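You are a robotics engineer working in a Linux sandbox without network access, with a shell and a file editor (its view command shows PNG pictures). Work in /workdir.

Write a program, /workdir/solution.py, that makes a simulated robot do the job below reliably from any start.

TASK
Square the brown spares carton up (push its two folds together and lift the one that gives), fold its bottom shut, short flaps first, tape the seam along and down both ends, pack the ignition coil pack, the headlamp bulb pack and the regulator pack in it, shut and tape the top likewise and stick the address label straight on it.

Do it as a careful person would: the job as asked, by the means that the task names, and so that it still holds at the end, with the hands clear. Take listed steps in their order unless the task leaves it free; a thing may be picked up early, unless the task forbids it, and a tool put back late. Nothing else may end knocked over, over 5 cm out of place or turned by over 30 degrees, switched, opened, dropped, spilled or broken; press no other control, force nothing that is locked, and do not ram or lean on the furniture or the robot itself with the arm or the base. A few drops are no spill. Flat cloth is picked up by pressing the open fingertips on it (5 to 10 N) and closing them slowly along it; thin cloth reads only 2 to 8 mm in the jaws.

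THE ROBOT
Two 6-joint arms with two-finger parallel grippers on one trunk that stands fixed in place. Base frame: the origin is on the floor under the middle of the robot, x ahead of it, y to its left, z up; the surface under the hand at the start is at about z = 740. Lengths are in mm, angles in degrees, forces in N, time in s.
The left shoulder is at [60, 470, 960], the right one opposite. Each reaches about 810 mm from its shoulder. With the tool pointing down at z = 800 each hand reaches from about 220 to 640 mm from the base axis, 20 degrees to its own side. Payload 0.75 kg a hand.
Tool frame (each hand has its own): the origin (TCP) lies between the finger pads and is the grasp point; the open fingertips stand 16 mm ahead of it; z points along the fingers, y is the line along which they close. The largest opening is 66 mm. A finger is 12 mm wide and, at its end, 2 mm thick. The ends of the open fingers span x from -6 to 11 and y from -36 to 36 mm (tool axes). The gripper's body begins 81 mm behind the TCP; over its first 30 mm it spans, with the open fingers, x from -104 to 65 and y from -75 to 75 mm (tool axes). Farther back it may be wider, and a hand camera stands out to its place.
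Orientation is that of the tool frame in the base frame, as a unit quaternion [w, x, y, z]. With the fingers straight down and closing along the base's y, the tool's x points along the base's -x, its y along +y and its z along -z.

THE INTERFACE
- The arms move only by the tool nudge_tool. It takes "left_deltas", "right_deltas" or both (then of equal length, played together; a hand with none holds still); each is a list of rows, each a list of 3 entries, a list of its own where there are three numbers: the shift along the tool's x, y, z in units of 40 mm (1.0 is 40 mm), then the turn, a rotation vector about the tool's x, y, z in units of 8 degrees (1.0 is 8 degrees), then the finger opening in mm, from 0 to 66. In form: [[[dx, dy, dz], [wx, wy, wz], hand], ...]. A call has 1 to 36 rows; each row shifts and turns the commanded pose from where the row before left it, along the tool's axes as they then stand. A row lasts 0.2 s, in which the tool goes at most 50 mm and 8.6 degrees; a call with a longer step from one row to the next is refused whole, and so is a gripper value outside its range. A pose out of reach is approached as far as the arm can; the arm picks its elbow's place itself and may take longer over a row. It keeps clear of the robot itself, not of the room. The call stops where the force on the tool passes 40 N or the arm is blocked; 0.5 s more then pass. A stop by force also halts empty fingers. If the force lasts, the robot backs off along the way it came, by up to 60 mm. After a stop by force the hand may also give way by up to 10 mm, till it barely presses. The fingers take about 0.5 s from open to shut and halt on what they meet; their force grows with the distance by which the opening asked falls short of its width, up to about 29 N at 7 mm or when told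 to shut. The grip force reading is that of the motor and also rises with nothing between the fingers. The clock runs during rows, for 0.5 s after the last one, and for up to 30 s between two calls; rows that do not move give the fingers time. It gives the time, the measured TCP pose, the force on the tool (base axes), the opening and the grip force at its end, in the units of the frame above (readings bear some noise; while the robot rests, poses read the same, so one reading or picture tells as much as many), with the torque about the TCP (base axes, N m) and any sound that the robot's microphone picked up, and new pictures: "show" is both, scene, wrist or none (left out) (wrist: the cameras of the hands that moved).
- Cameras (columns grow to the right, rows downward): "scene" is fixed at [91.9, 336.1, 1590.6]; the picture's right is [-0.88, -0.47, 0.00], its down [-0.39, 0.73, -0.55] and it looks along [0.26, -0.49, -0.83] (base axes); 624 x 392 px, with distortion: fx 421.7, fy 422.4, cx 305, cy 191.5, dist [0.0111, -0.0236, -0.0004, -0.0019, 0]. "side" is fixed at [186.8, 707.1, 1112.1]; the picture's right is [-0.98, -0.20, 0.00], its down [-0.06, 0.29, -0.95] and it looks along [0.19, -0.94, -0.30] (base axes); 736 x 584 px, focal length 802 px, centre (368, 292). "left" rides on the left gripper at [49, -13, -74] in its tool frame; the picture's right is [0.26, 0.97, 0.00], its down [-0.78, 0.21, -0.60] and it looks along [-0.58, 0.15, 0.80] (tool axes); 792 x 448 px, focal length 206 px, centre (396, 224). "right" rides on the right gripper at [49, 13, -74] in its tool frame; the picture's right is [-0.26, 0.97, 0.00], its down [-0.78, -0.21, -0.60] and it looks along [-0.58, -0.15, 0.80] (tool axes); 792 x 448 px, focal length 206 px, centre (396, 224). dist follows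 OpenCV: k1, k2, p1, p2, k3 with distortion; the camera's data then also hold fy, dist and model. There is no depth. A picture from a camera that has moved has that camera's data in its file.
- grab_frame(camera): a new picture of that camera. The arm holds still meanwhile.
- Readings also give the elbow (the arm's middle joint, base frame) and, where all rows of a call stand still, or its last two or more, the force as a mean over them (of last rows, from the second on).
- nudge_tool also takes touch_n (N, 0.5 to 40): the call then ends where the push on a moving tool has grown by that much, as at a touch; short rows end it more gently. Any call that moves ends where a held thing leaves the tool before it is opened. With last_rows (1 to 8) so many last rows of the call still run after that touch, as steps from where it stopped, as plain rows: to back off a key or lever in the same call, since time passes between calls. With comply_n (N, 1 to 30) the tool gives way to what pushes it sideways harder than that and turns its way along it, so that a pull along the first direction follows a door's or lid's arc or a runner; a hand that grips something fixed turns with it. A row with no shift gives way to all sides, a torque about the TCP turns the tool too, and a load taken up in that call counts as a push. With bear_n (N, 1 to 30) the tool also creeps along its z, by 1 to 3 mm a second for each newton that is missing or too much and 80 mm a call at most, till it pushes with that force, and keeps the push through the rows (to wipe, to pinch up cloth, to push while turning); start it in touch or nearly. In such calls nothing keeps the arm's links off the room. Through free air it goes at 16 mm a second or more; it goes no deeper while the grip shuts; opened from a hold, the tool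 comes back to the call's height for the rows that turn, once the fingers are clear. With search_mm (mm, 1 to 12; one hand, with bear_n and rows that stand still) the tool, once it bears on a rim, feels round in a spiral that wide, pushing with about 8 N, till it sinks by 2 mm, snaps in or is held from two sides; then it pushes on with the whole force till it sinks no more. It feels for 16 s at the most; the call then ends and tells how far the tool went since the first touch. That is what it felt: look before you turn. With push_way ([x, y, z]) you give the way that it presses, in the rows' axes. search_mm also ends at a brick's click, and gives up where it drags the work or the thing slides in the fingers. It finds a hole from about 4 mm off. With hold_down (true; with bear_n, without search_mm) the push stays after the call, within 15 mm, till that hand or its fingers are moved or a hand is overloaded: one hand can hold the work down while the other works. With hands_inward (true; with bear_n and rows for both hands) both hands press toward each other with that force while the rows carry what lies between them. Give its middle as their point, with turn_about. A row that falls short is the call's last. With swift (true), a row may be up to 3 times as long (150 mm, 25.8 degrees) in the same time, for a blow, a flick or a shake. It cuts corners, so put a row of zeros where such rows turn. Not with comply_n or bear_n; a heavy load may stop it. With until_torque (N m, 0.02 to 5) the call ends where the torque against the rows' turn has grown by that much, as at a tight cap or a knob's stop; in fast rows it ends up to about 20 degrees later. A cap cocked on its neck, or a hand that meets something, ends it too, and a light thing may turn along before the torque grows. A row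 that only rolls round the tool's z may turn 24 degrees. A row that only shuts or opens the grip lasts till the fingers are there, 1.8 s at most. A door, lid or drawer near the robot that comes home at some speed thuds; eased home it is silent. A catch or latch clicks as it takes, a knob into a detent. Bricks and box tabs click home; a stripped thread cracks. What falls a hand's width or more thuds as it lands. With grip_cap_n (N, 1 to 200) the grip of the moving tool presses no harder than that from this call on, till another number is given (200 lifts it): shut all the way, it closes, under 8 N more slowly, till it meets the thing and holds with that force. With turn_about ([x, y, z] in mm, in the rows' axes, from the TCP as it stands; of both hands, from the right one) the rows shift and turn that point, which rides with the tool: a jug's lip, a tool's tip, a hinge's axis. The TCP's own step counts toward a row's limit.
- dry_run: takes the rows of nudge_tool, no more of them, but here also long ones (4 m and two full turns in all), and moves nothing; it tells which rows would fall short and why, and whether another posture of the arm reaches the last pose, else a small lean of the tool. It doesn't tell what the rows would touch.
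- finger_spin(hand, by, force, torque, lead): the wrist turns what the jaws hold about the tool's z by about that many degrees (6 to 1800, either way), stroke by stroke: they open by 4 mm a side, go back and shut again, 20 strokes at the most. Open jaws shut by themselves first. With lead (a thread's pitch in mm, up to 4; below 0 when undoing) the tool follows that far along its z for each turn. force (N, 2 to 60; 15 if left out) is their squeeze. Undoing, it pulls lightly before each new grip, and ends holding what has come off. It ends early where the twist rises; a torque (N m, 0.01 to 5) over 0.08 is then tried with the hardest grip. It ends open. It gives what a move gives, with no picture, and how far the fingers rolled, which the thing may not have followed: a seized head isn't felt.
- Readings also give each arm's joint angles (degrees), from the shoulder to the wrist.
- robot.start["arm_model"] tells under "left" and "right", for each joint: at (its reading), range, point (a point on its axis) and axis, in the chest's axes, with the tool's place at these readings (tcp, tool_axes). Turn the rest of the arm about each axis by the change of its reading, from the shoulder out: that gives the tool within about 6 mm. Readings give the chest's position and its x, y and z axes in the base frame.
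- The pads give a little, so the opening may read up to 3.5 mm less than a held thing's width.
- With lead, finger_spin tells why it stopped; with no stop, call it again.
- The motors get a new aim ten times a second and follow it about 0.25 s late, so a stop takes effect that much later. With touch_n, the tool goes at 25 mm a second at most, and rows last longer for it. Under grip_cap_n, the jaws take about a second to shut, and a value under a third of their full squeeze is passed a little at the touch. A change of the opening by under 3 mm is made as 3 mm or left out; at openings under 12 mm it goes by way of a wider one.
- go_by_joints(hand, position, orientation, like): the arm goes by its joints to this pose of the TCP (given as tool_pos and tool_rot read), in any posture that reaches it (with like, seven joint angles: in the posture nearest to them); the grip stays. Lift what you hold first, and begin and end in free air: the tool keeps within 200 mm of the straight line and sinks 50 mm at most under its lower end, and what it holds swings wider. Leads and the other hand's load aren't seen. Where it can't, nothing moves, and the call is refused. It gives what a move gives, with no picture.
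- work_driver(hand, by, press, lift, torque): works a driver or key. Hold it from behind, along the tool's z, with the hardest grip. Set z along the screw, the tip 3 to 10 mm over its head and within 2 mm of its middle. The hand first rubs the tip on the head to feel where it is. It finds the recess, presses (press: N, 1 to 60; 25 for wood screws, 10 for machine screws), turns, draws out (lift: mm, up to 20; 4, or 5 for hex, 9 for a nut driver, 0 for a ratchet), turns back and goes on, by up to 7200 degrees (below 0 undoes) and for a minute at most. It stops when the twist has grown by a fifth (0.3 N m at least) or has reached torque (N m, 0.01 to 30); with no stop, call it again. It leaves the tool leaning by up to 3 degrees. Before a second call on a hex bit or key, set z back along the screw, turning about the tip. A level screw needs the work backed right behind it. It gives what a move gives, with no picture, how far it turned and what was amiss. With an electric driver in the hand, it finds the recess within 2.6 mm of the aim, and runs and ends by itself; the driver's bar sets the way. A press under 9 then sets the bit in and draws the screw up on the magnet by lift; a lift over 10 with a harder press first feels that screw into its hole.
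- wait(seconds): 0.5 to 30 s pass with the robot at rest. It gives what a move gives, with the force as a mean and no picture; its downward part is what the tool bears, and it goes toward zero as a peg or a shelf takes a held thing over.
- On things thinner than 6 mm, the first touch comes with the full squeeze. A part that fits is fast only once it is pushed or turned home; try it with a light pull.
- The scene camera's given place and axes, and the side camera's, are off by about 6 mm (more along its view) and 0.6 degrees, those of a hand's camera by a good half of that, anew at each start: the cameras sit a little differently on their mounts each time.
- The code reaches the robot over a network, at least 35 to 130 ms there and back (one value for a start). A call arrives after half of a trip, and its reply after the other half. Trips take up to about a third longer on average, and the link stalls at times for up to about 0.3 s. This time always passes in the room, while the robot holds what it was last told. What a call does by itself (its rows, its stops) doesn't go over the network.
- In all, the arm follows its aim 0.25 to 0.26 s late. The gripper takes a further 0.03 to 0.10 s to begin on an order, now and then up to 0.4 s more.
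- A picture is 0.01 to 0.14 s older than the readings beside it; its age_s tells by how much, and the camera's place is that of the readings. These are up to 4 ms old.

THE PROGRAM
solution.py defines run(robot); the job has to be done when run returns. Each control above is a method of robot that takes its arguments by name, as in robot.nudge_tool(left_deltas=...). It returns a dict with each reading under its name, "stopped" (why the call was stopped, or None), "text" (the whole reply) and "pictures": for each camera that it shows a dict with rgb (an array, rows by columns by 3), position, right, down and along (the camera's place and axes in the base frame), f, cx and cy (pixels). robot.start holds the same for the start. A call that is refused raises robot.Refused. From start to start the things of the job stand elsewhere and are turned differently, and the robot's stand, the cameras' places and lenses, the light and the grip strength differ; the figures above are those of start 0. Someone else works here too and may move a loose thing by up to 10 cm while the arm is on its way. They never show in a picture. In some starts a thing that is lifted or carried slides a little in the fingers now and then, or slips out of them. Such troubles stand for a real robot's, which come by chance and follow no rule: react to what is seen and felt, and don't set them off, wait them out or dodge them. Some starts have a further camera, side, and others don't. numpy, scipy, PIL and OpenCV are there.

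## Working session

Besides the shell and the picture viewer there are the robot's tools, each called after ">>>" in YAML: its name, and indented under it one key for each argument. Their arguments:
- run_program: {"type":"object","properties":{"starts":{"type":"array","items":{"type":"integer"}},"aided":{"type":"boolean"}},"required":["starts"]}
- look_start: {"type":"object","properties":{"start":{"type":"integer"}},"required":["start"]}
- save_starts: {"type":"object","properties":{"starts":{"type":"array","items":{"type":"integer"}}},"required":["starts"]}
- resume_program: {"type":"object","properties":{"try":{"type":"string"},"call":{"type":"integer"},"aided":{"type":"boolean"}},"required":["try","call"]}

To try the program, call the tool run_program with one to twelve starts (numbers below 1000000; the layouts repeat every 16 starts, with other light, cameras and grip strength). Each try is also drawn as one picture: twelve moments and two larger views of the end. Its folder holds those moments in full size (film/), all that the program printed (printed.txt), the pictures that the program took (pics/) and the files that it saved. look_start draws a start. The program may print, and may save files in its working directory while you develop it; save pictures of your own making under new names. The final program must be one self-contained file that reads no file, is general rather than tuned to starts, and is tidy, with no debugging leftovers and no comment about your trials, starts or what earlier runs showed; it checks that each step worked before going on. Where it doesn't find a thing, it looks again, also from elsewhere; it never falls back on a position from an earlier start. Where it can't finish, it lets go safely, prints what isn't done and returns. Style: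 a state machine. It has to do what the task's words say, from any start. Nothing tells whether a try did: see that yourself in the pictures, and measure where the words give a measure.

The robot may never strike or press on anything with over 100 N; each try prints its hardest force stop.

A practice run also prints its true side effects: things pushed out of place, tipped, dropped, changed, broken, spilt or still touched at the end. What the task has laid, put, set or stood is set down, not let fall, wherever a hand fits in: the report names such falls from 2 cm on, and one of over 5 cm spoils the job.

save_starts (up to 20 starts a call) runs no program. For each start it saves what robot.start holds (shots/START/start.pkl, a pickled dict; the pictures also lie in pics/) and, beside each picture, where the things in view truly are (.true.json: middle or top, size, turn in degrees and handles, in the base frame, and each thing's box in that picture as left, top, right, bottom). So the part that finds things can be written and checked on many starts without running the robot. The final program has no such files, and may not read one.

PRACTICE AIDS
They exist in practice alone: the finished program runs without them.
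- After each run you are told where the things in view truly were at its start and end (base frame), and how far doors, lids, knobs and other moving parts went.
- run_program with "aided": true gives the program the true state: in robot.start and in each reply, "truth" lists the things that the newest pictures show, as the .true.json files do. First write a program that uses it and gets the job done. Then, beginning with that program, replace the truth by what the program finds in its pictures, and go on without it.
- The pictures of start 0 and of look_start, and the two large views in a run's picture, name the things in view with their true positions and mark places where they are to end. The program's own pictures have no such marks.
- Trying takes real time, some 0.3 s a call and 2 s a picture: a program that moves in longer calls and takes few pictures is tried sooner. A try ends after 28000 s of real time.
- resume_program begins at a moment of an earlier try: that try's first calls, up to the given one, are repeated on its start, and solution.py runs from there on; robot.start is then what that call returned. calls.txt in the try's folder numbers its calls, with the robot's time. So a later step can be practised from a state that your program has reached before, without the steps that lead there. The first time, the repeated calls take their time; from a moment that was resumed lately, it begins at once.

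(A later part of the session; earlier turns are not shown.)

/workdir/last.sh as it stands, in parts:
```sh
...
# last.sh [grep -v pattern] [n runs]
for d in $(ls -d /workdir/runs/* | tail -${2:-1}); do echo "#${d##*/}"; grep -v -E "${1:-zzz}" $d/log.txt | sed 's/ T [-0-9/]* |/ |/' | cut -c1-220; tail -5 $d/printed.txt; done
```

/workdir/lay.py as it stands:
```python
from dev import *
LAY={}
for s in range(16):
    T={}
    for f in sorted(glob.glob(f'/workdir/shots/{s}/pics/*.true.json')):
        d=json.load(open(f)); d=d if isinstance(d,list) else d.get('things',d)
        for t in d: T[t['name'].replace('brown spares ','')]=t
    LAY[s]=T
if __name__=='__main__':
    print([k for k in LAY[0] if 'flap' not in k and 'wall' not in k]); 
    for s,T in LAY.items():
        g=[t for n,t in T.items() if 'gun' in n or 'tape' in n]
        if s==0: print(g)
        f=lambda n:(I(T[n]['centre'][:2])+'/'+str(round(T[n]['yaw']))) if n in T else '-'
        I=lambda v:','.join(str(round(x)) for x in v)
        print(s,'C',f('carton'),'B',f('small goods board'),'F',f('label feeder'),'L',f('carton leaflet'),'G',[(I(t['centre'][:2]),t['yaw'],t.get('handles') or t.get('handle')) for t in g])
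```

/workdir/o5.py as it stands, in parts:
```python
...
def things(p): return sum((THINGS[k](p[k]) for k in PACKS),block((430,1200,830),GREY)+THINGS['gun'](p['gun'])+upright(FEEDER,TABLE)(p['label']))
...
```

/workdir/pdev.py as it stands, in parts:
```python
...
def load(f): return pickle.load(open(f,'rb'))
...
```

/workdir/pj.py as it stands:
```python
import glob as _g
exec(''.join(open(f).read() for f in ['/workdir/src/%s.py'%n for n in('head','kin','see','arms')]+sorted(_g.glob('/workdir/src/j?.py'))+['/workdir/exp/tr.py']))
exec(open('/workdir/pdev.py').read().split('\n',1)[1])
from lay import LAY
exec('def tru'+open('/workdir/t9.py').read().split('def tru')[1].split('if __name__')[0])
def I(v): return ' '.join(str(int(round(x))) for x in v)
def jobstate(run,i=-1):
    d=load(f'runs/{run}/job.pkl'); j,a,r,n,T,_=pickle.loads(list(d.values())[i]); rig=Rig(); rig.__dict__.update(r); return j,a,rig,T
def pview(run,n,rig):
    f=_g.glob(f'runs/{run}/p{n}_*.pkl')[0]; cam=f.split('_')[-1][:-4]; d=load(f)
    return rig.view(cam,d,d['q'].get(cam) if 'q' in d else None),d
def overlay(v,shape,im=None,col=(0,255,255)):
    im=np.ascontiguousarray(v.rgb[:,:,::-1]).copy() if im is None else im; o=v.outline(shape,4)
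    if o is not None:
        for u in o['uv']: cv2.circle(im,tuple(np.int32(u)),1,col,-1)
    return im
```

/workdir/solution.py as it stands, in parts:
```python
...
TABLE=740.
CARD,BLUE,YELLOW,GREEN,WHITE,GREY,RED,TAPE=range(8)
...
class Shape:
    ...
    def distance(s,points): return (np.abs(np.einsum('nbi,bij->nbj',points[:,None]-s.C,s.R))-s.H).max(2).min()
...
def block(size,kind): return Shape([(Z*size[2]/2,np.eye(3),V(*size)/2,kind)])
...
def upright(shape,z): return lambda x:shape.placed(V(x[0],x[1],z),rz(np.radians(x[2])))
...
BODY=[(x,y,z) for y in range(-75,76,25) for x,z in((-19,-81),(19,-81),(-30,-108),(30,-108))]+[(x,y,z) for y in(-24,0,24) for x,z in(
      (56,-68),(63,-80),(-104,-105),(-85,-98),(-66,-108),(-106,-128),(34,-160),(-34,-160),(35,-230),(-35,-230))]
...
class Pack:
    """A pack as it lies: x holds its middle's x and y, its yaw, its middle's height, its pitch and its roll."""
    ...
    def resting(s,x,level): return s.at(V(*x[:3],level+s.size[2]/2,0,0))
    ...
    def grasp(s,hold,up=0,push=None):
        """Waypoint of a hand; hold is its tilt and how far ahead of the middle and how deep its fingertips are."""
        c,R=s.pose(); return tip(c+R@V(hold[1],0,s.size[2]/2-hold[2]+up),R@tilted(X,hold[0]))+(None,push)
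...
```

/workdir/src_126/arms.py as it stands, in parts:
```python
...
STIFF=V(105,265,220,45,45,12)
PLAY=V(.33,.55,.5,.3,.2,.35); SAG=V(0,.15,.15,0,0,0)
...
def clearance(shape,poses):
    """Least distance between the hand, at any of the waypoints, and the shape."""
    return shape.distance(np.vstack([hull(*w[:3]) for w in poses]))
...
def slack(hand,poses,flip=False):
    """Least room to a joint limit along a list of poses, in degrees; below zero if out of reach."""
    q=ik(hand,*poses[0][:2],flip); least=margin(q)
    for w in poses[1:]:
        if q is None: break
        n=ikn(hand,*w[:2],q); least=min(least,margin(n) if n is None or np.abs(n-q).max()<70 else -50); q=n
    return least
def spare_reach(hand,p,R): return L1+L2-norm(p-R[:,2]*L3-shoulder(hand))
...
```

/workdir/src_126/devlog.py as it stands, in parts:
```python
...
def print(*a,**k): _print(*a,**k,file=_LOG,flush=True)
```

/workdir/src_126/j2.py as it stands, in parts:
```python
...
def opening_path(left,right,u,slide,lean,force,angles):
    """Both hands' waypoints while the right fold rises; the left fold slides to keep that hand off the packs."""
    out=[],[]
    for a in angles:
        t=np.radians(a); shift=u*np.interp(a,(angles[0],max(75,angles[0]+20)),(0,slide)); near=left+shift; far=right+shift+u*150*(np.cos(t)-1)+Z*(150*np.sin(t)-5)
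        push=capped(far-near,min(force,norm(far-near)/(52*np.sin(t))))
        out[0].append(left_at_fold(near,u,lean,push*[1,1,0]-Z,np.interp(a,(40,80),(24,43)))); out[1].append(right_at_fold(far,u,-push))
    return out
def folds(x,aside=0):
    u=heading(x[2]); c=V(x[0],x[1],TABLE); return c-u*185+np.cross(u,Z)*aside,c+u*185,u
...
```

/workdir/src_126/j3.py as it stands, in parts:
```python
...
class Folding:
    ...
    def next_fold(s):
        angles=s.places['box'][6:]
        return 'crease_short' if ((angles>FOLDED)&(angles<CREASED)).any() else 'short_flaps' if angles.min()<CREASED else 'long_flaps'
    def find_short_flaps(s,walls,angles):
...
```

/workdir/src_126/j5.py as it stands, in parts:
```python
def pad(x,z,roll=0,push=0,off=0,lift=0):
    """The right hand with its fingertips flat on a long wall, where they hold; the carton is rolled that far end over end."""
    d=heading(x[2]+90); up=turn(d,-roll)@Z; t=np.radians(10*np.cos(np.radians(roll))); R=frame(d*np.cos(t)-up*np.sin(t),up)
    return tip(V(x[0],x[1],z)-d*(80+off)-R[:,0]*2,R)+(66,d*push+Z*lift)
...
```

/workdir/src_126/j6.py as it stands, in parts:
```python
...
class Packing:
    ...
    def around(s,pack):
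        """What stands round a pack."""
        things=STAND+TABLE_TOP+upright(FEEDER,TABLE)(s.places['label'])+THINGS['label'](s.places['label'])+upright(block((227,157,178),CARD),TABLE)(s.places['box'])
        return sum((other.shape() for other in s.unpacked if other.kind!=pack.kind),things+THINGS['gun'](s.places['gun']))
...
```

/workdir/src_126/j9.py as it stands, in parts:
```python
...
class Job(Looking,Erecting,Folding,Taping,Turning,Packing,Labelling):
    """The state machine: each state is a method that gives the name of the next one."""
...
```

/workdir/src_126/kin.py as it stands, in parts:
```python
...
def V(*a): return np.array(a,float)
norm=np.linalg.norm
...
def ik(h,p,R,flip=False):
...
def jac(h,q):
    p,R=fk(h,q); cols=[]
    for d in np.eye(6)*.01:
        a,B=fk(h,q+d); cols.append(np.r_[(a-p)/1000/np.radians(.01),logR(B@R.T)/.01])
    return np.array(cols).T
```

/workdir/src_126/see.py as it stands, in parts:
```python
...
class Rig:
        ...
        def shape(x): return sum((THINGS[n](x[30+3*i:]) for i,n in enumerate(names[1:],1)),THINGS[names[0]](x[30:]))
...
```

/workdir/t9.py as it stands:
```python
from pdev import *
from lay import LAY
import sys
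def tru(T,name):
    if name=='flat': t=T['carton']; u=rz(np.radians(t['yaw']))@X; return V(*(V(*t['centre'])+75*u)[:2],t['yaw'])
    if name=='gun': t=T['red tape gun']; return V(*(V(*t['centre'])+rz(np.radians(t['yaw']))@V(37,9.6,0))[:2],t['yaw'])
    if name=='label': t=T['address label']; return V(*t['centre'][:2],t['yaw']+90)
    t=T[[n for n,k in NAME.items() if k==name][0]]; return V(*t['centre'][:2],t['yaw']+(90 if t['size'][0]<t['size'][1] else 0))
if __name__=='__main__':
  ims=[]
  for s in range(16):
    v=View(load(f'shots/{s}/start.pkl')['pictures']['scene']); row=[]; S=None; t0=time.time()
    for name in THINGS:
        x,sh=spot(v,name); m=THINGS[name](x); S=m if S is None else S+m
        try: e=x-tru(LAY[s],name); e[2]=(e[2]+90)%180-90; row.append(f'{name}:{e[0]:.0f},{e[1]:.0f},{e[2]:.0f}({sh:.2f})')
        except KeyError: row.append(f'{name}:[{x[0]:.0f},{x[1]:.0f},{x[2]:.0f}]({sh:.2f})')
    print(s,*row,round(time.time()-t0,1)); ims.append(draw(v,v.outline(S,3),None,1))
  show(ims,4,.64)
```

```bash
cd /workdir; sed -n '1,/== place_box/p' runs/126_start58/log.txt | sed -E 's/; the commanded.*//; s/\(the readings.*//' | cut -c1-150 | grep -v "^   T tr"
```

```text
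== survey call 0 t=0 real=0
   cal flat:469 -289 -95 gun:525 -557 12 label:567 106 9 1:373 107 14 2:356 -8 -76 3:443 14 -75 | 82 57 67 66 63 62 50 69 47 82 68 | q -1 -1 1 3 -2 -1
   seen {1: ('372 108 14', 0.7), 2: ('356 -8 -76', 0.73), 3: ('443 14 -76', 0.67)}
== draw_near call 16 t=40 real=119
goal [ 385.  -318.6  -88.6] 9.027652419746156
   found 22 [466.3, -285.2, -94.4] [1.  0.8] 0.7
   found 27 [388.9, -317.6, -91.9] [1.6 1.2] 0.76
   U  l e 1 1 1 f 0 0 0 g66 r e -1 1 3 f -1 -1 -14 g66
   found 30 [386.8, -321.9, -91.6] [1.7 1.3] 0.76
   U  l e 1 1 1 f -1 1 0 g66 r e -2 1 3 f -2 -1 -14 g66
   found 33 [386.8, -321.6, -91.6] [1.7 1.2] 0.77
   U  l e 1 1 1 f -1 1 0 g66 r e 0 -2 3 f 1 5 -17 g66
   found 36 [387.0, -318.8, -91.4] [1.6 1.2] 0.77
   U  l e 1 1 1 f -1 1 0 g66 r e 1 -4 3 f 1 6 -17 g66
== square call 37 t=89 real=185
   found 41 [388.3, -318.6, -90.8] [1.2 0.8] 0.64
plan 5.026284837857588 30 30 33
   U  l e 0 2 -3 f 2 -3 -6 g0 r e -2 1 -3 f -3 -2 2 g66
   U  l e 0 0 -1 f 0 0 0 g0 r e 0 0 0 f 0 0 0 g66
   U  l e 2 0 -1 f -2 -3 0 g0 r e -2 -1 0 f 1 7 -2 g66
gave 14 372.9943552428925 7.929163413855804
   U  l e 1 -3 0 f -3 -8 4 g0 r e 0 -4 4 f 3 17 -11 g66
  STOP 50 stopped in row 5 (left hand): the force on the tool passed its limit at 40 N 
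square: stopped in row 5 (left hand): the force on the tool passed its limit at 40 N 
== recover call 50 t=108 real=211
== inspect call 57 t=114 real=215
inspect [('388 -242 -89 7', np.float64(0.74)), ('388 -242 -89 7', np.float64(0.73)), ('391 -284 -90 40', np.float64(0.16)), ('389 -246 -89 61', np.flo
== draw_near call 65 t=130 real=234
== square call 65 t=130 real=234
   found 71 [399.7, -314.2, -88.5] [1.4 0.9] 0.54
plan 5.026284837857588 30 30 33
   U  l e 0 3 -3 f 0 0 -4 g0 r e -1 0 -2 f 0 0 -2 g66
   U  l e 0 2 -1 f 0 0 0 g0 r e 3 2 1 f 0 0 0 g66
   U  l e 1 -2 -1 f -1 -4 1 g0 r e 1 -2 1 f 2 7 -6 g66
gave 14 372.1071319393679 16.062059580239236
   U  l e -4 -7 -1 f -3 -5 5 g0 r e 0 1 4 f 2 14 -11 g66
   U  l e -2 -2 -1 f -2 3 3 g0 r e 3 -12 -1 f -2 10 -4 g66
   U  l e 1 3 -7 f -2 4 3 g66 r e -3 1 -5 f -1 1 -2 g66
   U  l e 1 2 -4 f -2 3 2 g66 r e -4 1 -10 f -2 0 3 g66
   U  l e 1 2 -2 f -1 2 1 g66 r e -3 -2 -1 f -1 0 3 g66
== upend call 84 t=181 real=290
   found 88 [386.4, -251.9, -83.4, 80.1] [1.2 2. ] 0.13
   found 92 [417.2, -269.6, -83.7, 88.1] [1.4 3.1] 0.07
   found 96 [394.4, -271.2, -87.8, 87.2] [1.2 2.4] 0.09
upend: the carton is not to be seen
== recover call 93 t=198 real=323
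== inspect call 103 t=206 real=326
inspect [('375 -140 -84 -1', np.float64(0.28)), ('379 -168 -82 21', np.float64(0.17)), ('376 -142 -83 36', np.float64(0.5)), ('379 -162 -83 60', np.fl
== reopen call 110 t=223 real=348
  STOP 116 stopped in row 4 (left hand): the force on the tool passed its limit at 40 N 
reopen: stopped in row 4 (left hand): the force on the tool passed its limit at 40 N 
== recover call 116 t=240 real=365
== inspect call 123 t=246 real=369
inspect [('374 -140 -83 -1', np.float64(0.27)), ('378 -167 -83 19', np.float64(0.16)), ('376 -145 -83 36', np.float64(0.47)), ('378 -162 -83 60', np.f
== reopen call 130 t=262 real=388
  STOP 136 stopped in row 3 (left hand): the force on the tool passed its limit at 40 N 
reopen: stopped in row 3 (left hand): the force on the tool passed its limit at 40 N 
== recover call 136 t=279 real=404
== inspect call 143 t=284 real=408
inspect [('375 -140 -83 -1', np.float64(0.27)), ('377 -162 -83 19', np.float64(0.16)), ('376 -144 -83 37', np.float64(0.48)), ('379 -162 -83 60', np.f
== reopen call 150 t=301 real=427
  STOP 157 stopped in row 26 (left hand): the force on the tool passed its limit at 40 N 
reopen: stopped in row 26 (left hand): the force on the tool passed its limit at 40 N 
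== recover call 157 t=324 real=451
== inspect call 164 t=329 real=456
inspect [('381 -166 -84 5', np.float64(0.71)), ('381 -166 -84 6', np.float64(0.71)), ('369 -34 -83 40', np.float64(0.16)), ('373 -36 -83 59', np.float
== draw_near call 171 t=345 real=474
goal [ 355.  -240.5  -77.9] 9.748714935830971
   found 176 [392.2, -238.0, -83.5] [1.1 0.9] 0.54
   found 181 [355.6, -244.2, -77.2] [1.6 1.2] 0.68
   U  l e -1 3 -11 f -1 3 3 g66 r e 2 0 3 f -2 2 -15 g66
== square call 182 t=370 real=501
   found 186 [358.6, -240.0, -76.7] [1.3 0.8] 0.49
plan 10 70 20 0
   U  l e 0 1 -2 f 0 -1 -5 g0 r e -1 -1 -2 f 0 0 -2 g66
   U  l e -1 0 -1 f 0 0 0 g0 r e 1 1 1 f 0 0 0 g66
   U  l e 2 -1 -1 f 0 -4 1 g0 r e 1 -3 1 f -1 8 -3 g66
gave 14 372.1480131202554 16.365631956862842
   U  l e 1 -4 0 f -1 -6 4 g0 r e 0 2 4 f 1 14 -10 g66
   U  l e -3 -4 -1 f 0 0 3 g0 r e 6 -10 1 f -2 11 -6 g66
   U  l e 1 2 -4 f -1 1 2 g66 r e -3 1 -6 f 1 1 -1 g66
   U  l e 1 2 -2 f -1 1 1 g66 r e -2 -1 -9 f -2 1 1 g66
   U  l e 2 2 0 f 0 -1 0 g66 r e 0 0 0 f 1 1 -1 g66
== upend call 199 t=412 real=549
   found 203 [369.1, -252.3, -78.5, 82.3] [1.2 2. ] 0.12
   found 207 [359.4, -231.5, -75.3, 77.8] [2.9 3.6] 0.1
   found 211 [347.7, -221.7, -78.6, 82.9] [1.3 3.4] 0.12
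upend: the carton is not to be seen
== recover call 208 t=428 real=577
== inspect call 218 t=436 real=580
inspect [('329 -151 -81 0', np.float64(0.2)), ('327 -154 -78 21', np.float64(0.24)), ('332 -152 -79 36', np.float64(0.54)), ('331 -174 -83 58', np.flo
== reopen call 225 t=453 real=599
   U  l e -5 -2 -2 f 1 0 4 g0 r e 3 -4 -2 f -2 7 0 g66
   U  l e 1 2 -2 f 0 1 1 g66 r e -2 1 -3 f -1 1 -2 g66
   U  l e 2 2 -1 f 1 -2 0 g66 r e 5 1 5 f -1 3 -15 g64
   U  l e 2 2 1 f 2 -4 -2 g66 r e 0 -1 -2 f 0 0 2 g66
== upend call 236 t=493 real=643
   found 240 [345.8, -228.1, -79.4, 84.1] [1.  1.1] 0.52
   U u0 l e 3 2 4 f 2 -4 -3 g66 r e 2 1 0 f -6 -2 2 g3
   U u1 l e 3 2 5 f 2 -4 -3 g66 r e 0 0 -2 f 1 0 0 g3
== place_box call 246 t=511 real=663
```

```bash
cd /workdir; for f in runs/112_start*/log.txt runs/12[26]_start*/log.txt; do s=${f%/log.txt}; echo -n "${s##*start} "; awk '/^== /{p=($2=="square"||$2=="upend"); if($2=="place_box")exit} p' $f | grep -E "^plan|^gave|^   U  |found" | sed -E 's/^plan [0-9.]* /P/; s/^gave ([0-9]*) [0-9.]* ([-0-9]*)\.[0-9]*/G\1:\2/; s/^   U .* r e (.*) f (.*) g.*/[\2]/; s/ +found [0-9]* \[[-0-9.]*, [-0-9.]*, [-0-9.]*\].*//; s/ +found [0-9]* \[.*, ([0-9]*)\.[0-9]\] .*/A\1/' | tr '\n' ' ' | sed -E 's/(P[0-9 ]*) \[[^]]*\] \[[^]]*\] \[[^]]*\]/\1/g' | cut -c1-150; echo; done | grep -v "^$"
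```

```text
32  P70 0 0 G14:7 A81 
33  P70 20 0 G14:7 A83 
34  P70 0 0 G14:7 A82 
35  P70 0 0 G14:7 A82 
36  P70 0 0 G14:7 A82 
37  P70 0 0 G14:8 A82 
38  P40 0 0 G14:7 A83 
39  P70 0 0 G14:8 A82 
40  P70 20 0 G14:8 A82 
41  P70 20 0 G14:7 A82 
42  P30 30 33 G14:7 A83 
43  P10 0 0 G14:7 A82 
44  P0 20 0 G14:7 [0 15 -9] [-1 8 -5] [-1 1 -8] [0 3 -14] [1 1 -1] A82 
45  P70 30 33 G14:7 [-2 15 -7] [-3 5 -2] [1 2 -8] [1 3 -14] [1 1 -1] A82 
46  P70 0 0 G14:8 [-1 15 -6] [-1 4 -4] [0 3 -9] [-1 2 -12] [-2 1 4] A82 
47  P50 0 0 G14:8 [1 13 -4] [1 4 -3] [1 1 -9] [2 3 -13] [0 1 3] A82 
48  P70 0 0 G14:-0 G17:7 [3 18 -9] [1 5 -4] [1 3 -7] [-1 2 -12] [0 0 2] A82 
49  P70 20 0 G14:7 [4 15 -4] [3 8 -6] [0 2 -9] [0 2 -13] [1 2 3] A83 
50  P70 0 0 G14:7 [2 14 -2] [1 4 -3] [0 2 -6] [0 3 -12] [-1 1 4] A82 
51  P70 0 0 G14:7 [-2 14 -2] [-1 3 -2] [0 2 -8] [0 3 -12] [0 0 3] A83 
52  P70 0 0 G14:8 [-1 16 -7] [0 6 -4] [-1 2 -8] [1 3 -12] [0 1 0] A82 
53  P70 0 0 G14:7 [0 15 -3] [0 5 -4] [-1 2 -7] [0 2 -13] [-1 0 5] A82 
54  P40 0 0 G14:0 G17:7 [7 15 -6] [0 3 -3] [2 4 -10] [0 3 -14] [0 1 4] A83 
55  P70 0 0 G14:0 G17:7 [2 18 -7] [0 4 -2] [0 2 -8] [1 3 -15] [1 1 2] A82 
56  P60 20 0 G14:7 [2 14 -5] [3 4 -6] [2 2 -10] [1 2 -10] [1 0 4] A82 
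57  P70 30 33 G14:4 G17:8 [-4 18 -10] [-2 6 -5] [-2 1 -7] [0 3 -13] [-1 0 0] A83 
58  P30 30 33 G14:7 [3 17 -11]  P30 30 33 G14:16 [2 14 -11] [-2 10 -4] [-1 1 -2] [-2 0 3] [-1 0 3] A80 A88 A87  P70 20 0 G14:16 [1 14 -10] [-2 11 -6] [1 
59  P20 0 0 G14:8 [3 14 -8] [-1 3 -2] [-1 1 -8] [-1 2 -11] [0 0 1] A82 
60  P10 20 0 G14:8 [0 16 -9] [-3 7 -2] [-2 1 -5] [0 3 -13] [1 1 -1] A82 
61  P70 30 33 G14:6 [-2 15 -7] [-2 6 -4] [-1 2 -8] [0 2 -13] [0 1 2] A82 
62  P70 0 0 G14:7 [-1 15 -6] [0 5 -3] [-1 1 -7] [1 3 -14] [0 1 2] A83 
63  P60 0 0 G14:8 [2 14 -6] [2 3 -4] [1 2 -8] [2 3 -13] [2 1 1] A82 
64  P70 0 0 G14:7 [3 15 -8] [1 5 -5] [1 2 -9] [1 3 -15] [1 1 2] A81 
65  P70 20 0 G14:6 [3 15 -4] [3 9 -7] [0 3 -10] [0 2 -13] [0 1 6] A82 
66  P70 0 0 G14:7 [3 15 -6] [1 4 0] [1 2 -7] [1 2 -11] [1 1 3] A82 
67  P70 0 0 G14:7 [-1 15 -5] [-1 4 -3] [-1 2 -7] [-1 2 -12] [-1 0 3] A82 
```

```bash
cd /workdir; sed -n '47,51p' runs/126_start58/calls.txt | cut -c1-300; ls runs/126_start58 | grep -v "^p[0-9]" | tr '\n' ' '; cat pv.py | head -20
```

```text
47 101.1 s nudge_tool
48 103.3 s nudge_tool
49 106.9 s nudge_tool
50 108.5 s nudge_tool
51 108.6 s grab_frame
calls.txt film film.png job.pkl log.txt pics printed.txt solution.py tr10c.png tr10i.png tr10l.png tr10r.png tr11c.png tr11i.png tr11l.png tr11r.png tr12c.png tr12i.png tr12l.png tr12r.png tr13c.png tr13i.png tr13l.png tr13r.png tr14c.png tr14i.png tr14l.png tr14r.png tr1c.png tr1i.png tr1l.png tr1r.png tr2c.png tr2i.png tr2l.png tr2r.png tr3c.png tr3i.png tr3l.png tr3r.png tr4c.png tr4i.png tr4l.png tr4r.png tr5c.png tr5i.png tr5l.png tr5r.png tr6c.png tr6i.png tr6l.png tr6r.png tr7c.png tr7i.png tr7l.png tr7r.png tr8c.png tr8i.png tr8l.png tr8r.png tr9c.png tr9i.png tr9l.png tr9r.png import sys,cv2,numpy as np,glob,os
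# pv.py ncol name[:x0,y0,x1,y1[,scale]] ...   (names in last run or RUN=nnn); default crops by camera letter
d=sorted(glob.glob('/workdir/runs/'+os.environ.get('RUN','')+'*'))[-1]; ims=[]
D={'c':(150,0,490,300,1.3),'i':(130,60,620,450,1),'r':(130,0,660,448,.87),'l':(130,0,660,448,.87)}
for a in sys.argv[2:]:
    n,_,c=a.partition(':'); im=cv2.imread(f'{d}/{n}.png')
    if im is None: continue
    c=[float(x) for x in c.split(',')] if c else D.get(n[-1],(0,0,999,999,1)); x0,y0,x1,y1=map(int,c[:4]); k=c[4] if len(c)>4 else 1
    im=cv2.resize(im[y0:y1,x0:x1],None,fx=k,fy=k,interpolation=cv2.INTER_CUBIC if k>=1 else cv2.INTER_AREA); cv2.putText(im,n,(3,14),0,.5,(0,255,255),1); ims.append(im)
nc=int(sys.argv[1]); h=max(i.shape[0] for i in ims); rows=[np.hstack([np.pad(i,((0,h-i.shape[0]),(0,0),(0,0))) for i in ims[k:k+nc]]) for k in range(0,len(ims),nc)]
w=max(r.shape[1] for r in rows); cv2.imwrite('/workdir/v/m.png',np.vstack([np.pad(r,((0,0),(0,w-r.shape[1]),(0,0))) for r in rows]))
```

```bash
cd /workdir; RUN=126_start58 python3 pv.py 3 tr1c:100,0,520,390,1.0 tr1l:130,0,660,448,.8 tr1i:0,0,736,584,.6
```

```text
(no output)
```

View /workdir/v/m.png

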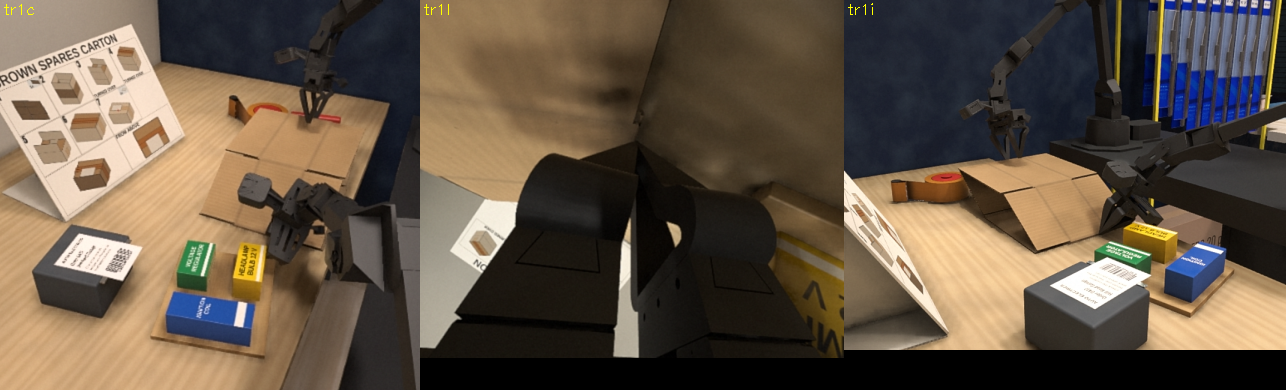

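```bash
cd /workdir; cat > s14.py <<'EOF'
from pj import *
import itertools
tau=STIFF*np.radians(PLAY)
def worst(h,p,R):
    q=ik(h,p,R); Ji=np.linalg.inv(jac(h,q).T); return q,max(norm((Ji@(tau*V(*s)))[:3]) for s in itertools.product((-1,1),repeat=6))
for name,x,slide,lean,aside in (('58',V(388,-318.6,-90.8),30,30,33),('58b',V(358,-240,-77),70,20,0),('64',V(387,-225,-90),70,0,0),('60',V(439,-290,-80),10,20,0),('59',V(364,-254,-99),20,0,0)):
    left,right,u=folds(x,aside); P=opening_path(left+Z*5,right+Z*9,u,slide,lean,14,np.linspace(28,93,28))[0]
    print(name,[(round(worst('left',*P[i][:2])[1]),round(worst('left',*P[i][:2])[0][2]),round(spare_reach('left',*P[i][:2]))) for i in (0,4,10,16,22,27)])
EOF
python3 s14.py
```

```text
58 [(30, 55, 44), (32, 52, 39), (30, 56, 45), (29, 60, 53), (28, 63, 61), (28, 63, 61)]
58b [(20, 82, 111), (21, 77, 96), (22, 76, 93), (23, 75, 91), (23, 76, 94), (23, 76, 94)]
64 [(24, 68, 72), (26, 63, 60), (26, 62, 58), (27, 61, 57), (26, 63, 60), (26, 63, 60)]
60 [(34, 49, 33), (35, 48, 31), (30, 56, 45), (26, 63, 60), (26, 68, 73), (26, 68, 73)]
59 [(33, 50, 34), (35, 48, 31), (31, 53, 40), (28, 58, 49), (27, 62, 58), (27, 62, 58)]
```

```bash
cd /workdir; F='s/; the commanded.*//; s/\(the readings.*//; s/ \[[0-9. ]*\] / /; s/^ +//; s/ real=.*//'; for s in 60 67; do echo "#$s"; sed -n '/== pack/,/== stow/p' runs/126_start$s/log.txt | sed '/== stow/q' | grep -v "T tr" | sed -E "$F" | cut -c1-150 | tr '\n' ';' | sed 's/;== /\n== /g'; echo; done
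```

```text
#60
== pack call 187 t=399;relay left 2 374 176 183 770 0 0 490 -30 0 761 0 0;found 190 [373.8, 177.5, 183.6] 0.8;U k0 l e 4 -2 -2 f -1 0 -1 g61 r e -4 1 -1 f 1 -2 0 g30;U  l e 2 -2 1 f -1 0 -1 g44 r e -4 0 -2 f 0 -1 2 g30;held 198 [38.5 -2.  16.3] 0.7;U k2 l e 0 1 -1 f 0 -1 -4 g44 r e -5 0 -3 f -1 -1 3 g30
== pack call 201 t=427;found 204 [487.0, -49.0, 0.7] 0.34;found 207 [436.6, -54.3, 2.1] 0.23;found 210 [436.6, -54.1, 2.3] 0.25;pack: the pack is not to be seen
== recover call 208 t=440
== find_pack call 217 t=445;inside 0.0;tumbled 441 -53 -3 765 3 -11 | 442 -52 1 762 0 0 42.0 0.72 | 442 -52 0 761 0 0 45.0 0.74 | 441 -53 2 763 0 -8 42.0 0.73 ['336 65 -87', '426 70 -87']
== pack call 226 t=460;relay left 3 442 -52 0 761 0 0 490 -30 0 761 0 0;found 230 [442.4, -49.0, 0.4] 0.7;U k0 l e 8 -8 50 f 8 -9 -18 g60 r e 1 0 -1 f 1 0 1 g66;STOP 232 stopped in row 1 (left hand): the force on the tool passed its limit at 40 N ;pack: stopped in row 1 (left hand): the force on the tool passed its limit at 40 N 
== recover call 232 t=470
== find_pack call 239 t=475;inside 0.0;tumbled 443 -52 -1 764 1 -10 | 443 -51 1 762 0 0 42.0 0.73 | 443 -51 1 761 0 0 45.0 0.79 | 442 -52 2 762 -1 -7 42.0 0.75 ['336 66 -86', '426 71 -87']
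== pack call 248 t=493;relay left 3 443 -51 1 761 0 0 490 -30 0 761 0 0;found 252 [442.0, -50.2, 0.7] 0.76;U k0 l e 7 5 -2 f 0 -2 0 g60 r e 2 0 -2 f -1 0 2 g66;U  l e 1 0 -1 f -1 0 1 g44 r e 2 1 -1 f -1 0 1 g66;held 260 [36.9 -0.  18.8] 0.69;U k2 l e -1 0 -1 f 1 -1 -3 g44 r e 3 1 0 f 0 0 0 g66
== pack call 263 t=514;found 266 [486.2, -29.0, 0.2] 0.8;U k0 l e -4 1 -1 f -1 3 0 g54 r e 0 2 -6 f 2 2 0 g61;U  l e -5 1 -2 f -2 3 1 g54 r e -2 -2 -6 f 0 1 2 g44
== stow call 272 t=527;
#67
== pack call 187 t=412;relay left 14 382 249 181 770 0 0 330 30 0 761 0 0;found 190 [381.4, 251.9, 180.8] 0.71;U k0 l e -1 -2 1 f 0 1 -1 g61 r e 0 0 1 f 0 -1 -1 g30;U  l e 0 -1 -1 f 0 1 1 g44 r e -1 0 0 f 0 -1 1 g30;held 198 0.8;U k2 l e 1 2 -2 f -1 0 -2 g44 r e -2 0 -1 f 0 -2 2 g30
== pack call 201 t=440;found 204 [347.8, 19.7, -0.5] 0.78;U k0 l e -2 0 0 f 0 3 0 g54 r e 0 1 -6 f 0 1 1 g61
== pack call 202 t=446;relay left 15 348 20 -1 761 0 0 330 30 0 761 0 0;found 207 [359.8, -0.5, -0.7] 0.53;U k0 l e 2 1 -3 f -1 0 0 g61 r e 1 -1 0 f -2 -1 1 g61
== pack call 205 t=454;relay left 12 360 -1 -1 761 0 0 [ 35. -18.  14.] 430 10 260 761 0 0;found 210 [380.2, -1.2, -0.5] 0.83;U k0 l e 2 2 0 f 0 -1 0 g61 r e 0 -3 -2 f -1 0 2 g61
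== pack call 208 t=460;relay left 9 380 -1 180 761 0 0 350 10 -40 761 0 0;found 214 [382.1, -0.3, 179.6] 0.71;U k0 l e 3 2 1 f 0 -1 -1 g61 r e -1 -1 2 f 1 -1 -2 g61;STOP 217 stopped in row 2 (left hand): the force on the tool passed its limit at 40 N ;pack: stopped in row 2 (left hand): the force on the tool passed its limit at 40 N 
== recover call 217 t=475
== find_pack call 224 t=480;inside 0.0;tumbled 381 -3 -2 762 1 -3 | 381 -3 0 762 0 0 42.0 0.74 | 381 -3 -1 761 0 0 45.0 0.78 | 381 -4 0 762 0 -8 42.0 0.75 ['338 142 -90', '428 142 -89']
== pack call 233 t=501;relay left 13 338 142 -90 772 0 0 330 110 80 772 0 0;found 237 [338.3, 142.4, -89.4] 0.9;U k0 l e -2 1 0 f 1 0 -1 g61 r e -1 0 -3 f -1 0 3 g66;U  l e 1 -1 -1 f 0 1 0 g44 r e 0 0 -1 f -1 0 1 g66;held 245 [14.7 -1.4 19.1] 0.85;U k2 l e -2 -2 -1 f 1 0 -2 g44 r e 1 0 -1 f -1 0 0 g66
== pack call 248 t=531;found 251 [327.5, 106.2, 80.2] 0.89;U k0 l e -2 0 -1 f -1 2 1 g54 r e -2 -2 -6 f 0 0 2 g61;U  l e -2 0 -2 f -2 3 2 g54 r e 0 1 0 f 0 -1 1 g44
== stow call 257 t=545;
```

```bash
cd /workdir; F='s/; the commanded.*//; s/ \[[0-9. ]*\] / /; s/^ +//; s/ real=.*//; s/l e .* r e/e/; s/^U +//; s/STOP [0-9]* stopped in row [0-9]* \(right hand\): the held thing left the tool/LEFT/; s/crease_short//; s/found [0-9]* \[[-0-9.]*, [-0-9.]*, /[/'; for s in 56 61 65 67 58; do echo "#$s"; awk '/^== /{p=($2=="crease_short")} p' runs/126_start$s/log.txt | grep -v "T tr" | sed -E "$F" | cut -c1-150 | tr '\n' ';' | sed 's/;== /\n== /g' | cut -c1-260; echo; done
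```

```text
#56
==  call 59 t=139;[-46.6, 86.5, 4.3, -0.5, 43.0, 45.4] 0.48;e 0 -2 0 f 0 1 0 g46;e 0 1 2 f 0 0 -4 g46;e 1 -2 -1 f -2 0 -1 g46;LEFT;d1 e 1 0 0 f 0 0 -1 g7;e 0 -1 0 f 0 1 0 g46
==  call 74 t=166;[-44.3, 87.3, 3.1, -0.9, 36.8, 103.8] 0.49;e 0 1 3 f 0 0 0 g46;e 1 7 14 f 3 1 -16 g46;: the fingers do not get down beside the end wall
==  call 88 t=183;[-47.8, 86.9, 1.0, -1.1, 47.8, 105.4] 0.6;e 0 1 -2 f 0 0 0 g46;e 0 -1 2 f 1 1 -6 g46;e -2 0 1 f 2 1 -5 g46;LEFT;d-1 e 0 -1 0 f 1 2 -3 g6;e 1 0 0 f 1 0 0 g46
==  call 319 t=597;[-47.5, 92.0, 0.3, -0.8, 45.4, 43.9] 0.52;e 1 -1 0 f 0 0 0 g46;e 0 -1 2 f 1 1 -6 g46;e 1 -2 1 f 1 1 -5 g46;LEFT;d1 e 1 -1 0 f -1 0 -1 g7;e 1 -2 -1 f -2 1 1 g46
==  call 334 t=623;[-47.5, 92.3, -3.0, -1.3, 48.3, 105.2] 0.6;e 0 -1 -2 f 0 0 0 g46;e 1 -1 1 f 0 2 -6 g46;e -1 2 1 f 1 0 -5 g47;d-1 e 4 -3 0 f -2 2 -2 g7;e 1 1 -2 f 0 0 2 g46;

#61
==  call 78 t=176;[-46.8, 87.2, 4.2, -0.8, 39.2, 47.5] 0.53;e -2 -1 0 f 1 0 0 g46;e -1 -1 1 f -1 0 -4 g46;e -1 -1 0 f 0 -1 -3 g46;LEFT;d1 e 0 0 0 f -1 0 -1 g7;e -1 -1 -1 f 0 0 1 g46
==  call 93 t=200;[-44.2, 88.5, 2.8, 0.0, 36.8, 104.2] 0.54;e -1 0 -1 f 0 0 0 g46;e -1 8 15 f 4 2 -18 g46;: the fingers do not get down beside the end wall
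==  call 107 t=214;[-51.4, 88.1, 1.8, -0.1, 51.5, 108.4] 0.65;e -1 -1 -1 f 0 0 0 g46;e 1 0 1 f 0 1 -4 g46;e -2 2 1 f 1 -1 -3 g46;d-1 e 1 -2 -2 f 0 2 -1 g7;e 0 -1 -2 f 0 0 2 g46
==  call 325 t=595;[-45.4, 92.7, 2.0, -0.7, 45.0, 45.3] 0.5;e -1 -1 1 f 0 0 -1 g46;e 1 2 1 f -2 -1 -2 g46;e 1 1 -1 f 0 0 -2 g46;LEFT;d1 e 1 -1 0 f -1 0 -1 g7;e -1 -2 -1 f 0 0 1 g46
==  call 340 t=621;[-46.2, 93.0, 1.4, -0.5, 47.3, 103.3] 0.62;e 0 -1 0 f 0 0 0 g46;e 1 0 1 f -1 0 -4 g46;e -1 1 0 f 1 -1 -3 g46;LEFT;d-1 e -1 1 0 f 0 0 -2 g7;e -2 0 -1 f 1 1 0 g46;

#65
==  call 59 t=155;[-45.9, 87.3, 2.3, 1.2, 45.6, 46.5] 0.5;e 0 -1 1 f 0 1 -1 g46;e 0 0 1 f 0 0 -4 g46;e 1 -2 0 f -1 1 -3 g46;LEFT;d1 e 0 0 0 f 0 0 -2 g7;e 0 -1 -1 f 0 0 1 g46
==  call 74 t=181;[-43.2, 86.9, 0.1, -0.2, 45.9, 115.9] 0.52;e -2 1 -1 f 0 0 0 g46;e -1 1 2 f 1 0 -5 g46;e 2 -2 -1 f 0 1 -3 g46;d-1 e 0 -1 -1 f 1 3 -2 g8;e -1 0 -2 f 0 0 1 g46
==  call 319 t=616;[-46.7, 92.9, 1.5, -0.5, 49.6, 44.8] 0.57;e -1 0 1 f 0 1 -1 g46;e 1 0 1 f -1 -1 -2 g46;e 2 0 5 f 2 2 -9 g46;d1 e 0 8 5 f 4 -1 -8 g43;e 2 -2 -2 f 0 1 1 g47;: the short flap was not pinched
==  call 341 t=645;[-48.1, 93.5, 1.9, -1.5, 47.7, 49.5] 0.58;e 1 -2 -2 f 0 0 1 g47;e -4 3 1 f 0 -2 -4 g47;e 0 -2 1 f 0 1 -4 g45;LEFT;d1 e 0 -1 0 f 0 1 -2 g7;e 0 -3 -1 f 0 0 1 g46
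==  call 353 t=664;[-48.5, 92.6, -0.3, -1.6, 55.0, 105.1] 0.58;e 1 2 0 f 0 0 0 g46;e 0 0 2 f 0 1 -5 g46;e -2 1 1 f 2 1 -6 g46;LEFT;d-1 e -1 2 0 f 0 -1 -1 g8;e -4 3 -2 f 0 -3 2 g46;

#67
==  call 59 t=144;[-47.4, 86.9, 4.5, 0.7, 45.5, 46.5] 0.49;e 0 -1 1 f 0 1 -1 g46;e 1 -1 0 f -1 0 -2 g46;e 0 -1 0 f -1 0 -2 g46;LEFT;d1 e 0 0 0 f 0 0 -2 g7;e -1 -1 0 f 0 0 0 g46
==  call 74 t=172;[-44.0, 87.4, 4.1, 0.1, 52.3, 110.0] 0.45;e -1 0 -1 f 0 0 0 g46;e 1 2 1 f 0 1 -5 g46;e -1 2 1 f 1 0 -5 g44;d-1 e 3 -2 -1 f -1 3 -2 g7;e 1 0 -1 f 1 2 0 g46
==  call 367 t=719;[-45.5, 92.4, 2.0, 0.3, 46.0, 44.1] 0.59;e -1 -1 2 f 0 0 -1 g46;e 1 -2 -1 f 0 0 -3 g46;e -1 -2 -2 f 0 1 -1 g46;LEFT;d1 e -1 -1 0 f 1 1 -2 g7;e -1 -1 -1 f 0 1 0 g46
==  call 382 t=743;[-46.3, 92.6, 0.2, -0.0, 57.4, 103.8] 0.64;e 0 -2 -1 f 0 0 0 g46;e 2 -1 -3 f -2 0 0 g46;e 1 2 2 f 2 1 -6 g47;d-1 e 12 -5 2 f -4 5 -5 g43;e 1 -1 -4 f -2 -1 5 g46;: the short flap was not pinched
==  call 401 t=768;[-47.0, 92.1, 1.6, -0.6, 43.4, 103.9] 0.51;e 2 0 -1 f 0 0 0 g46;e 0 -1 -1 f -1 0 -2 g46;e -1 1 2 f 1 1 -7 g47;d-1 e 9 -6 3 f -4 3 -4 g43;e -1 0 -2 f 1 0 1 g46;: the short flap was not pinched
==  call 420 t=796;[-47.1, 92.8, 2.2, -0.6, 58.7, 104.7] 0.49;e -1 0 1 f 0 0 -1 g46;e 1 0 0 f 0 0 -3 g46;e -2 3 0 f 2 0 -4 g46;LEFT;d-1 e 0 0 0 f 0 0 -2 g7;e 1 -1 -1 f 0 0 1 g46;

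#58
==  call 354 t=695;[-46.8, 82.8, -4.1, -9.9, 39.4, -6.0] 0.41;e -1 -2 -2 f -1 0 2 g46;e -3 4 9 f 3 1 -13 g47;e -10 15 22 f 10 2 -28 g48;: the fingers do not get down beside the end wall
==  call 372 t=732;[-48.7, 84.1, -3.4, -10.1, 38.7, -10.7] 0.44;e 1 -1 -1 f -1 0 1 g46;e 1 0 5 f 0 1 -9 g46;e -1 10 17 f 6 2 -23 g48;: the fingers do not get down beside the end wall
==  call 387 t=751;[-51.5, 85.1, -4.7, -9.5, 30.4, -14.6] 0.47;e 0 1 1 f 0 0 0 g46;e 0 1 4 f 1 1 -8 g46;e -1 9 14 f 3 0 -18 g48;: the fingers do not get down beside the end wall
==  call 402 t=770;[-52.6, 86.7, -3.0, -9.2, 19.9, -14.6] 0.47;e 0 -1 -1 f 0 0 0 g46;e -1 2 2 f 1 1 -6 g46;e 0 6 10 f 3 1 -14 g47;d-1 e -1 12 14 f 4 0 -15 g24;e -4 2 0 f 2 0 0 g46;: the short flap was not pinched
==  call 421 t=797;[-51.6, 86.6, -3.6, -9.7, 27.1, -14.1] 0.44;e -2 2 -4 f 0 -1 2 g46;e 3 -1 4 f 0 3 -8 g45;e -1 10 18 f 5 3 -23 g43;: the fingers do not get down beside the end wall
==  call 504 t=987;[-45.7, 90.4, -1.9, -9.9, 41.0, -0.3] 0.39;[-45.7, 90.2, -0.4, -12.1, 42.1, 2.3] 0.62;e -1 0 -4 f -1 -1 3 g46;e 2 2 4 f 0 3 -8 g46;e 0 0 1 f 0 0 -4 g46;LEFT;d-1 e 0 0 0 f 0 0 -2 g7;e -1 0 0 f 0 -1 0 g46
==  call 535 t=1052;[-43.1, 88.7, 1.5, -10.4, 97.1, 47.5] 0.5;e -1 0 0 f 0 1 1 g46;e 1 -1 3 f 0 0 -7 g46;e 0 -2 0 f 1 1 -5 g46;LEFT;d1 e 0 0 0 f 1 0 -2 g8;e -1 -1 -1 f -1 0 1 g46
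==  call 804 t=1538;[-48.9, 93.7, -0.1, -1.9, 47.1, 46.0] 0.55;e 0 1 -1 f 0 0 1 g46;e -2 3 3 f 1 -1 -7 g46;e 0 -2 0 f 0 1 -3 g46;LEFT;d1 e -1 1 0 f 1 0 -3 g8;e 1 0 -1 f 0 1 1 g46
==  call 819 t=1562;[-49.2, 93.0, -1.9, -1.6, 47.3, 101.4] 0.53;e -2 0 -4 f 0 0 0 g46;e 2 1 4 f 1 2 -9 g47;e 2 0 0 f 1 0 -4 g47;LEFT;d-1 e -1 1 0 f 0 0 -2 g8;e -1 0 -1 f 0 0 1 g46;
```

```bash
cd /workdir; grep relay runs/126_start6[07]/log.txt | cut -d: -f2 | cut -c1-90; RUN=126_start60 python3 pv.py 3 tr2c:100,0,520,390,1.0 tr2l:130,0,660,448,.8 tr2i:0,0,736,584,.6; cp v/m.png v/a.png; RUN=126_start67 python3 pv.py 3 tr1c:100,0,520,390,1.0 tr1l:130,0,660,448,.8 tr1i:0,0,736,584,.6; python3 -c "
import cv2,numpy as np
a,b=cv2.imread('v/a.png'),cv2.imread('v/m.png'); w=max(a.shape[1],b.shape[1]); cv2.imwrite('v/m.png',np.vstack([np.pad(r,((0,0),(0,w-r.shape[1]),(0,0))) for r in (a,b)]))"
```

```text
relay left 2 374 176 183 770 0 0 [35.  0. 20.] 490 -30 0 761 0 0
relay left 3 442 -52 0 761 0 0 [35.  0. 20.] 490 -30 0 761 0 0
relay left 3 443 -51 1 761 0 0 [35.  0. 20.] 490 -30 0 761 0 0
relay left 12 426 71 -87 767 0 0 [25.  0. 20.] 410 70 60 767 0 0
relay left 14 382 249 181 770 0 0 [15.  0. 20.] 330 30 0 761 0 0
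relay left 15 348 20 -1 761 0 0 [35.  0. 20.] 330 30 0 761 0 0
relay left 12 360 -1 -1 761 0 0 [ 35. -18.  14.] 430 10 260 761 0 0
relay left 9 380 -1 180 761 0 0 [15. 18. 14.] 350 10 -40 761 0 0
relay left 13 338 142 -90 772 0 0 [15.  0. 20.] 330 110 80 772 0 0
relay left 10 381 -3 -1 761 0 0 [35.  0. 20.] 370 10 -20 761 0 0
relay left 13 428 142 -89 767 0 0 [15.  0. 20.] 430 30 20 758 0 0
```

View /workdir/v/m.png

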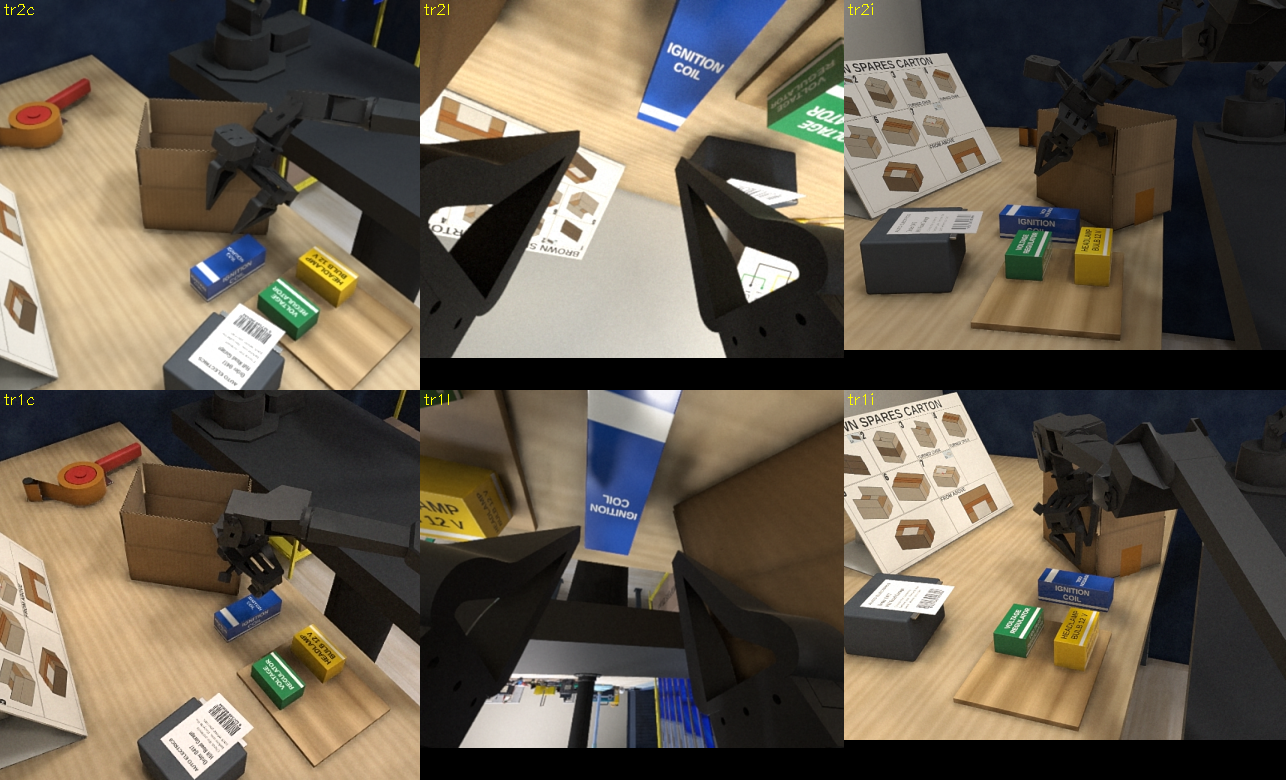

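```bash
cd /workdir; grep -A3 "== stow" runs/126_start6[07]/log.txt | grep found | head -8 | cut -c1-90;  cat > s15.py <<'EOF'
from pj import *
import solution as S
DENSE=list(BODY)+[(x,y,z) for z in range(-120,-231,-15) for x,y in ((34,0),(-34,0),(0,32),(0,-32),(28,24),(28,-24),(-28,24),(-28,-24))]+[(x,y,z) for y in(-24,0,24) for x,z in((45,-105),(55,-93))]
def cl(B,things,poses): return things.distance(np.vstack([w[0]+np.array(B)@w[1].T for w in poses]))
for box,x,hold in (((380,-180,-46),(442,-52,0),(35,0,20)),((380,-180,-46),(382,0,180),(15,18,14)),((380,-180,-46),(381,-3,-1),(35,0,20))):
    pack=Pack(BLUE,V(125,45,42),None).resting(V(*x),TABLE); things=upright(block((227,157,178),CARD),TABLE)(V(*box))
    print(x,[(up,round(cl(BODY,things,[pack.grasp(V(*hold),up)])),round(cl(DENSE,things,[pack.grasp(V(*hold),up)]))) for up in(120,100,80,60,45,30,15,0)])
EOF
python3 s15.py
```

```text
runs/126_start60/log.txt-   found 277 [353.1, -217.0, -36.8, 91.8, 3.6, 1.7, -0.2, -1.5] [
runs/126_start60/log.txt-   found 282 [353.1, -216.7, -37.6, 92.6, 2.7, 4.4, -1.4, -2.6] [
runs/126_start60/log.txt-   found 305 [356.6, -214.7, -38.3, 93.6, 3.1, 3.2, -6.1, -0.4] [
runs/126_start60/log.txt-   found 342 [356.9, -213.8, -37.8, 93.0, 1.2, 2.0, -3.7, -0.9] [
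runs/126_start67/log.txt-   found 262 [388.0, -197.4, -44.7, 93.5, 2.6, 4.0, -0.5, -2.3] [
runs/126_start67/log.txt-   found 299 [389.7, -199.6, -45.3, 93.1, 4.1, 4.2, -3.1, -1.4] [
runs/126_start67/log.txt-   found 336 [388.9, -200.3, -45.3, 93.3, 2.8, 4.6, -3.0, -1.7] [
(442, -52, 0) [(120, 1, 1), (100, -16, -16), (80, -16, -16), (60, -27, -27), (45, -42, -42), (30, -48, -48), (15, -52, -52), (0, -52, -52)]
(382, 0, 180) [(120, 59, 59), (100, 39, 39), (80, 19, 19), (60, 9, 9), (45, -6, -6), (30, -12, -12), (15, -12, -12), (0, -15, -15)]
(381, -3, -1) [(120, 33, 33), (100, 13, 13), (80, 10, 10), (60, -6, -6), (45, -12, -12), (30, -12, -12), (15, -12, -12), (0, -12, -12)]
```

```bash
cd /workdir; cat > s15.py <<'EOF'
from pj import *
import pickle
for run,call,x,hold in (('126_start60',226,(442,-52,0),(35,0,20)),('126_start67',208,(380,-1,180),(15,18,14))):
    d=pickle.load(open(f'runs/{run}/job.pkl','rb'))
    for v in d.values():
        j,a,r,n,*_=pickle.loads(v)
        if n==call: break
    job=Job.__new__(Job); job.__dict__.update(j); job.unpacked=[Pack(*k) for k in job.unpacked]; pack=job.unpacked[0]
    print(run,I(job.places['box']),I(pack.x),pack.size)
    pack=pack.resting(V(*x),TABLE); poses=[pack.grasp(V(*hold),up) for up in(60,30,0)]; things=job.around(pack)
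    print(slack('left',poses),spare_reach('left',*poses[0][:2]),[round(clearance(things,[pack.grasp(V(*hold),up)[:2]+(55,)])) for up in(100,80,60,45,30,15,0)])
EOF
python3 s15.py; grep -B2 -A6 "== shift_box" runs/126_start6[07]/log.txt | grep found | cut -c1-100
```

```text
126_start60 380 -180 -46 92 2 1 0 -1 442 -52 0 761 0 0 [125.  45.  42.]
4.96123205894807 22.27395373073864 [-22, -26, -32, -42, -48, -52, -52]
126_start67 380 -180 -46 92 3 1 1 0 380 -1 0 761 0 0 [125.  45.  42.]
5.202701810385051 9.49722057775989 [-2, -3, -6, -6, -14, -14, -17]
runs/126_start60/log.txt-   found 181 [364.2, -181.7, 3.4, 92.2, 2.4, 0.8, 0.2, -1.3] [1.  0.9] 0.58
runs/126_start60/log.txt-   found 366 [353.5, -216.0, -38.5, 91.7, 0.4, -0.1, 0.2, -0.3] [1.  0.9] 0
runs/126_start60/log.txt-   found 376 [377.2, -182.0, -45.7, 92.3, -0.1, 1.2, 6.2, -0.0] [0.8 0.8] 0
runs/126_start67/log.txt-   found 181 [375.9, -178.4, 3.2, 92.5, 2.9, 0.7, 1.3, -0.2] [1.  0.9] 0.58
```

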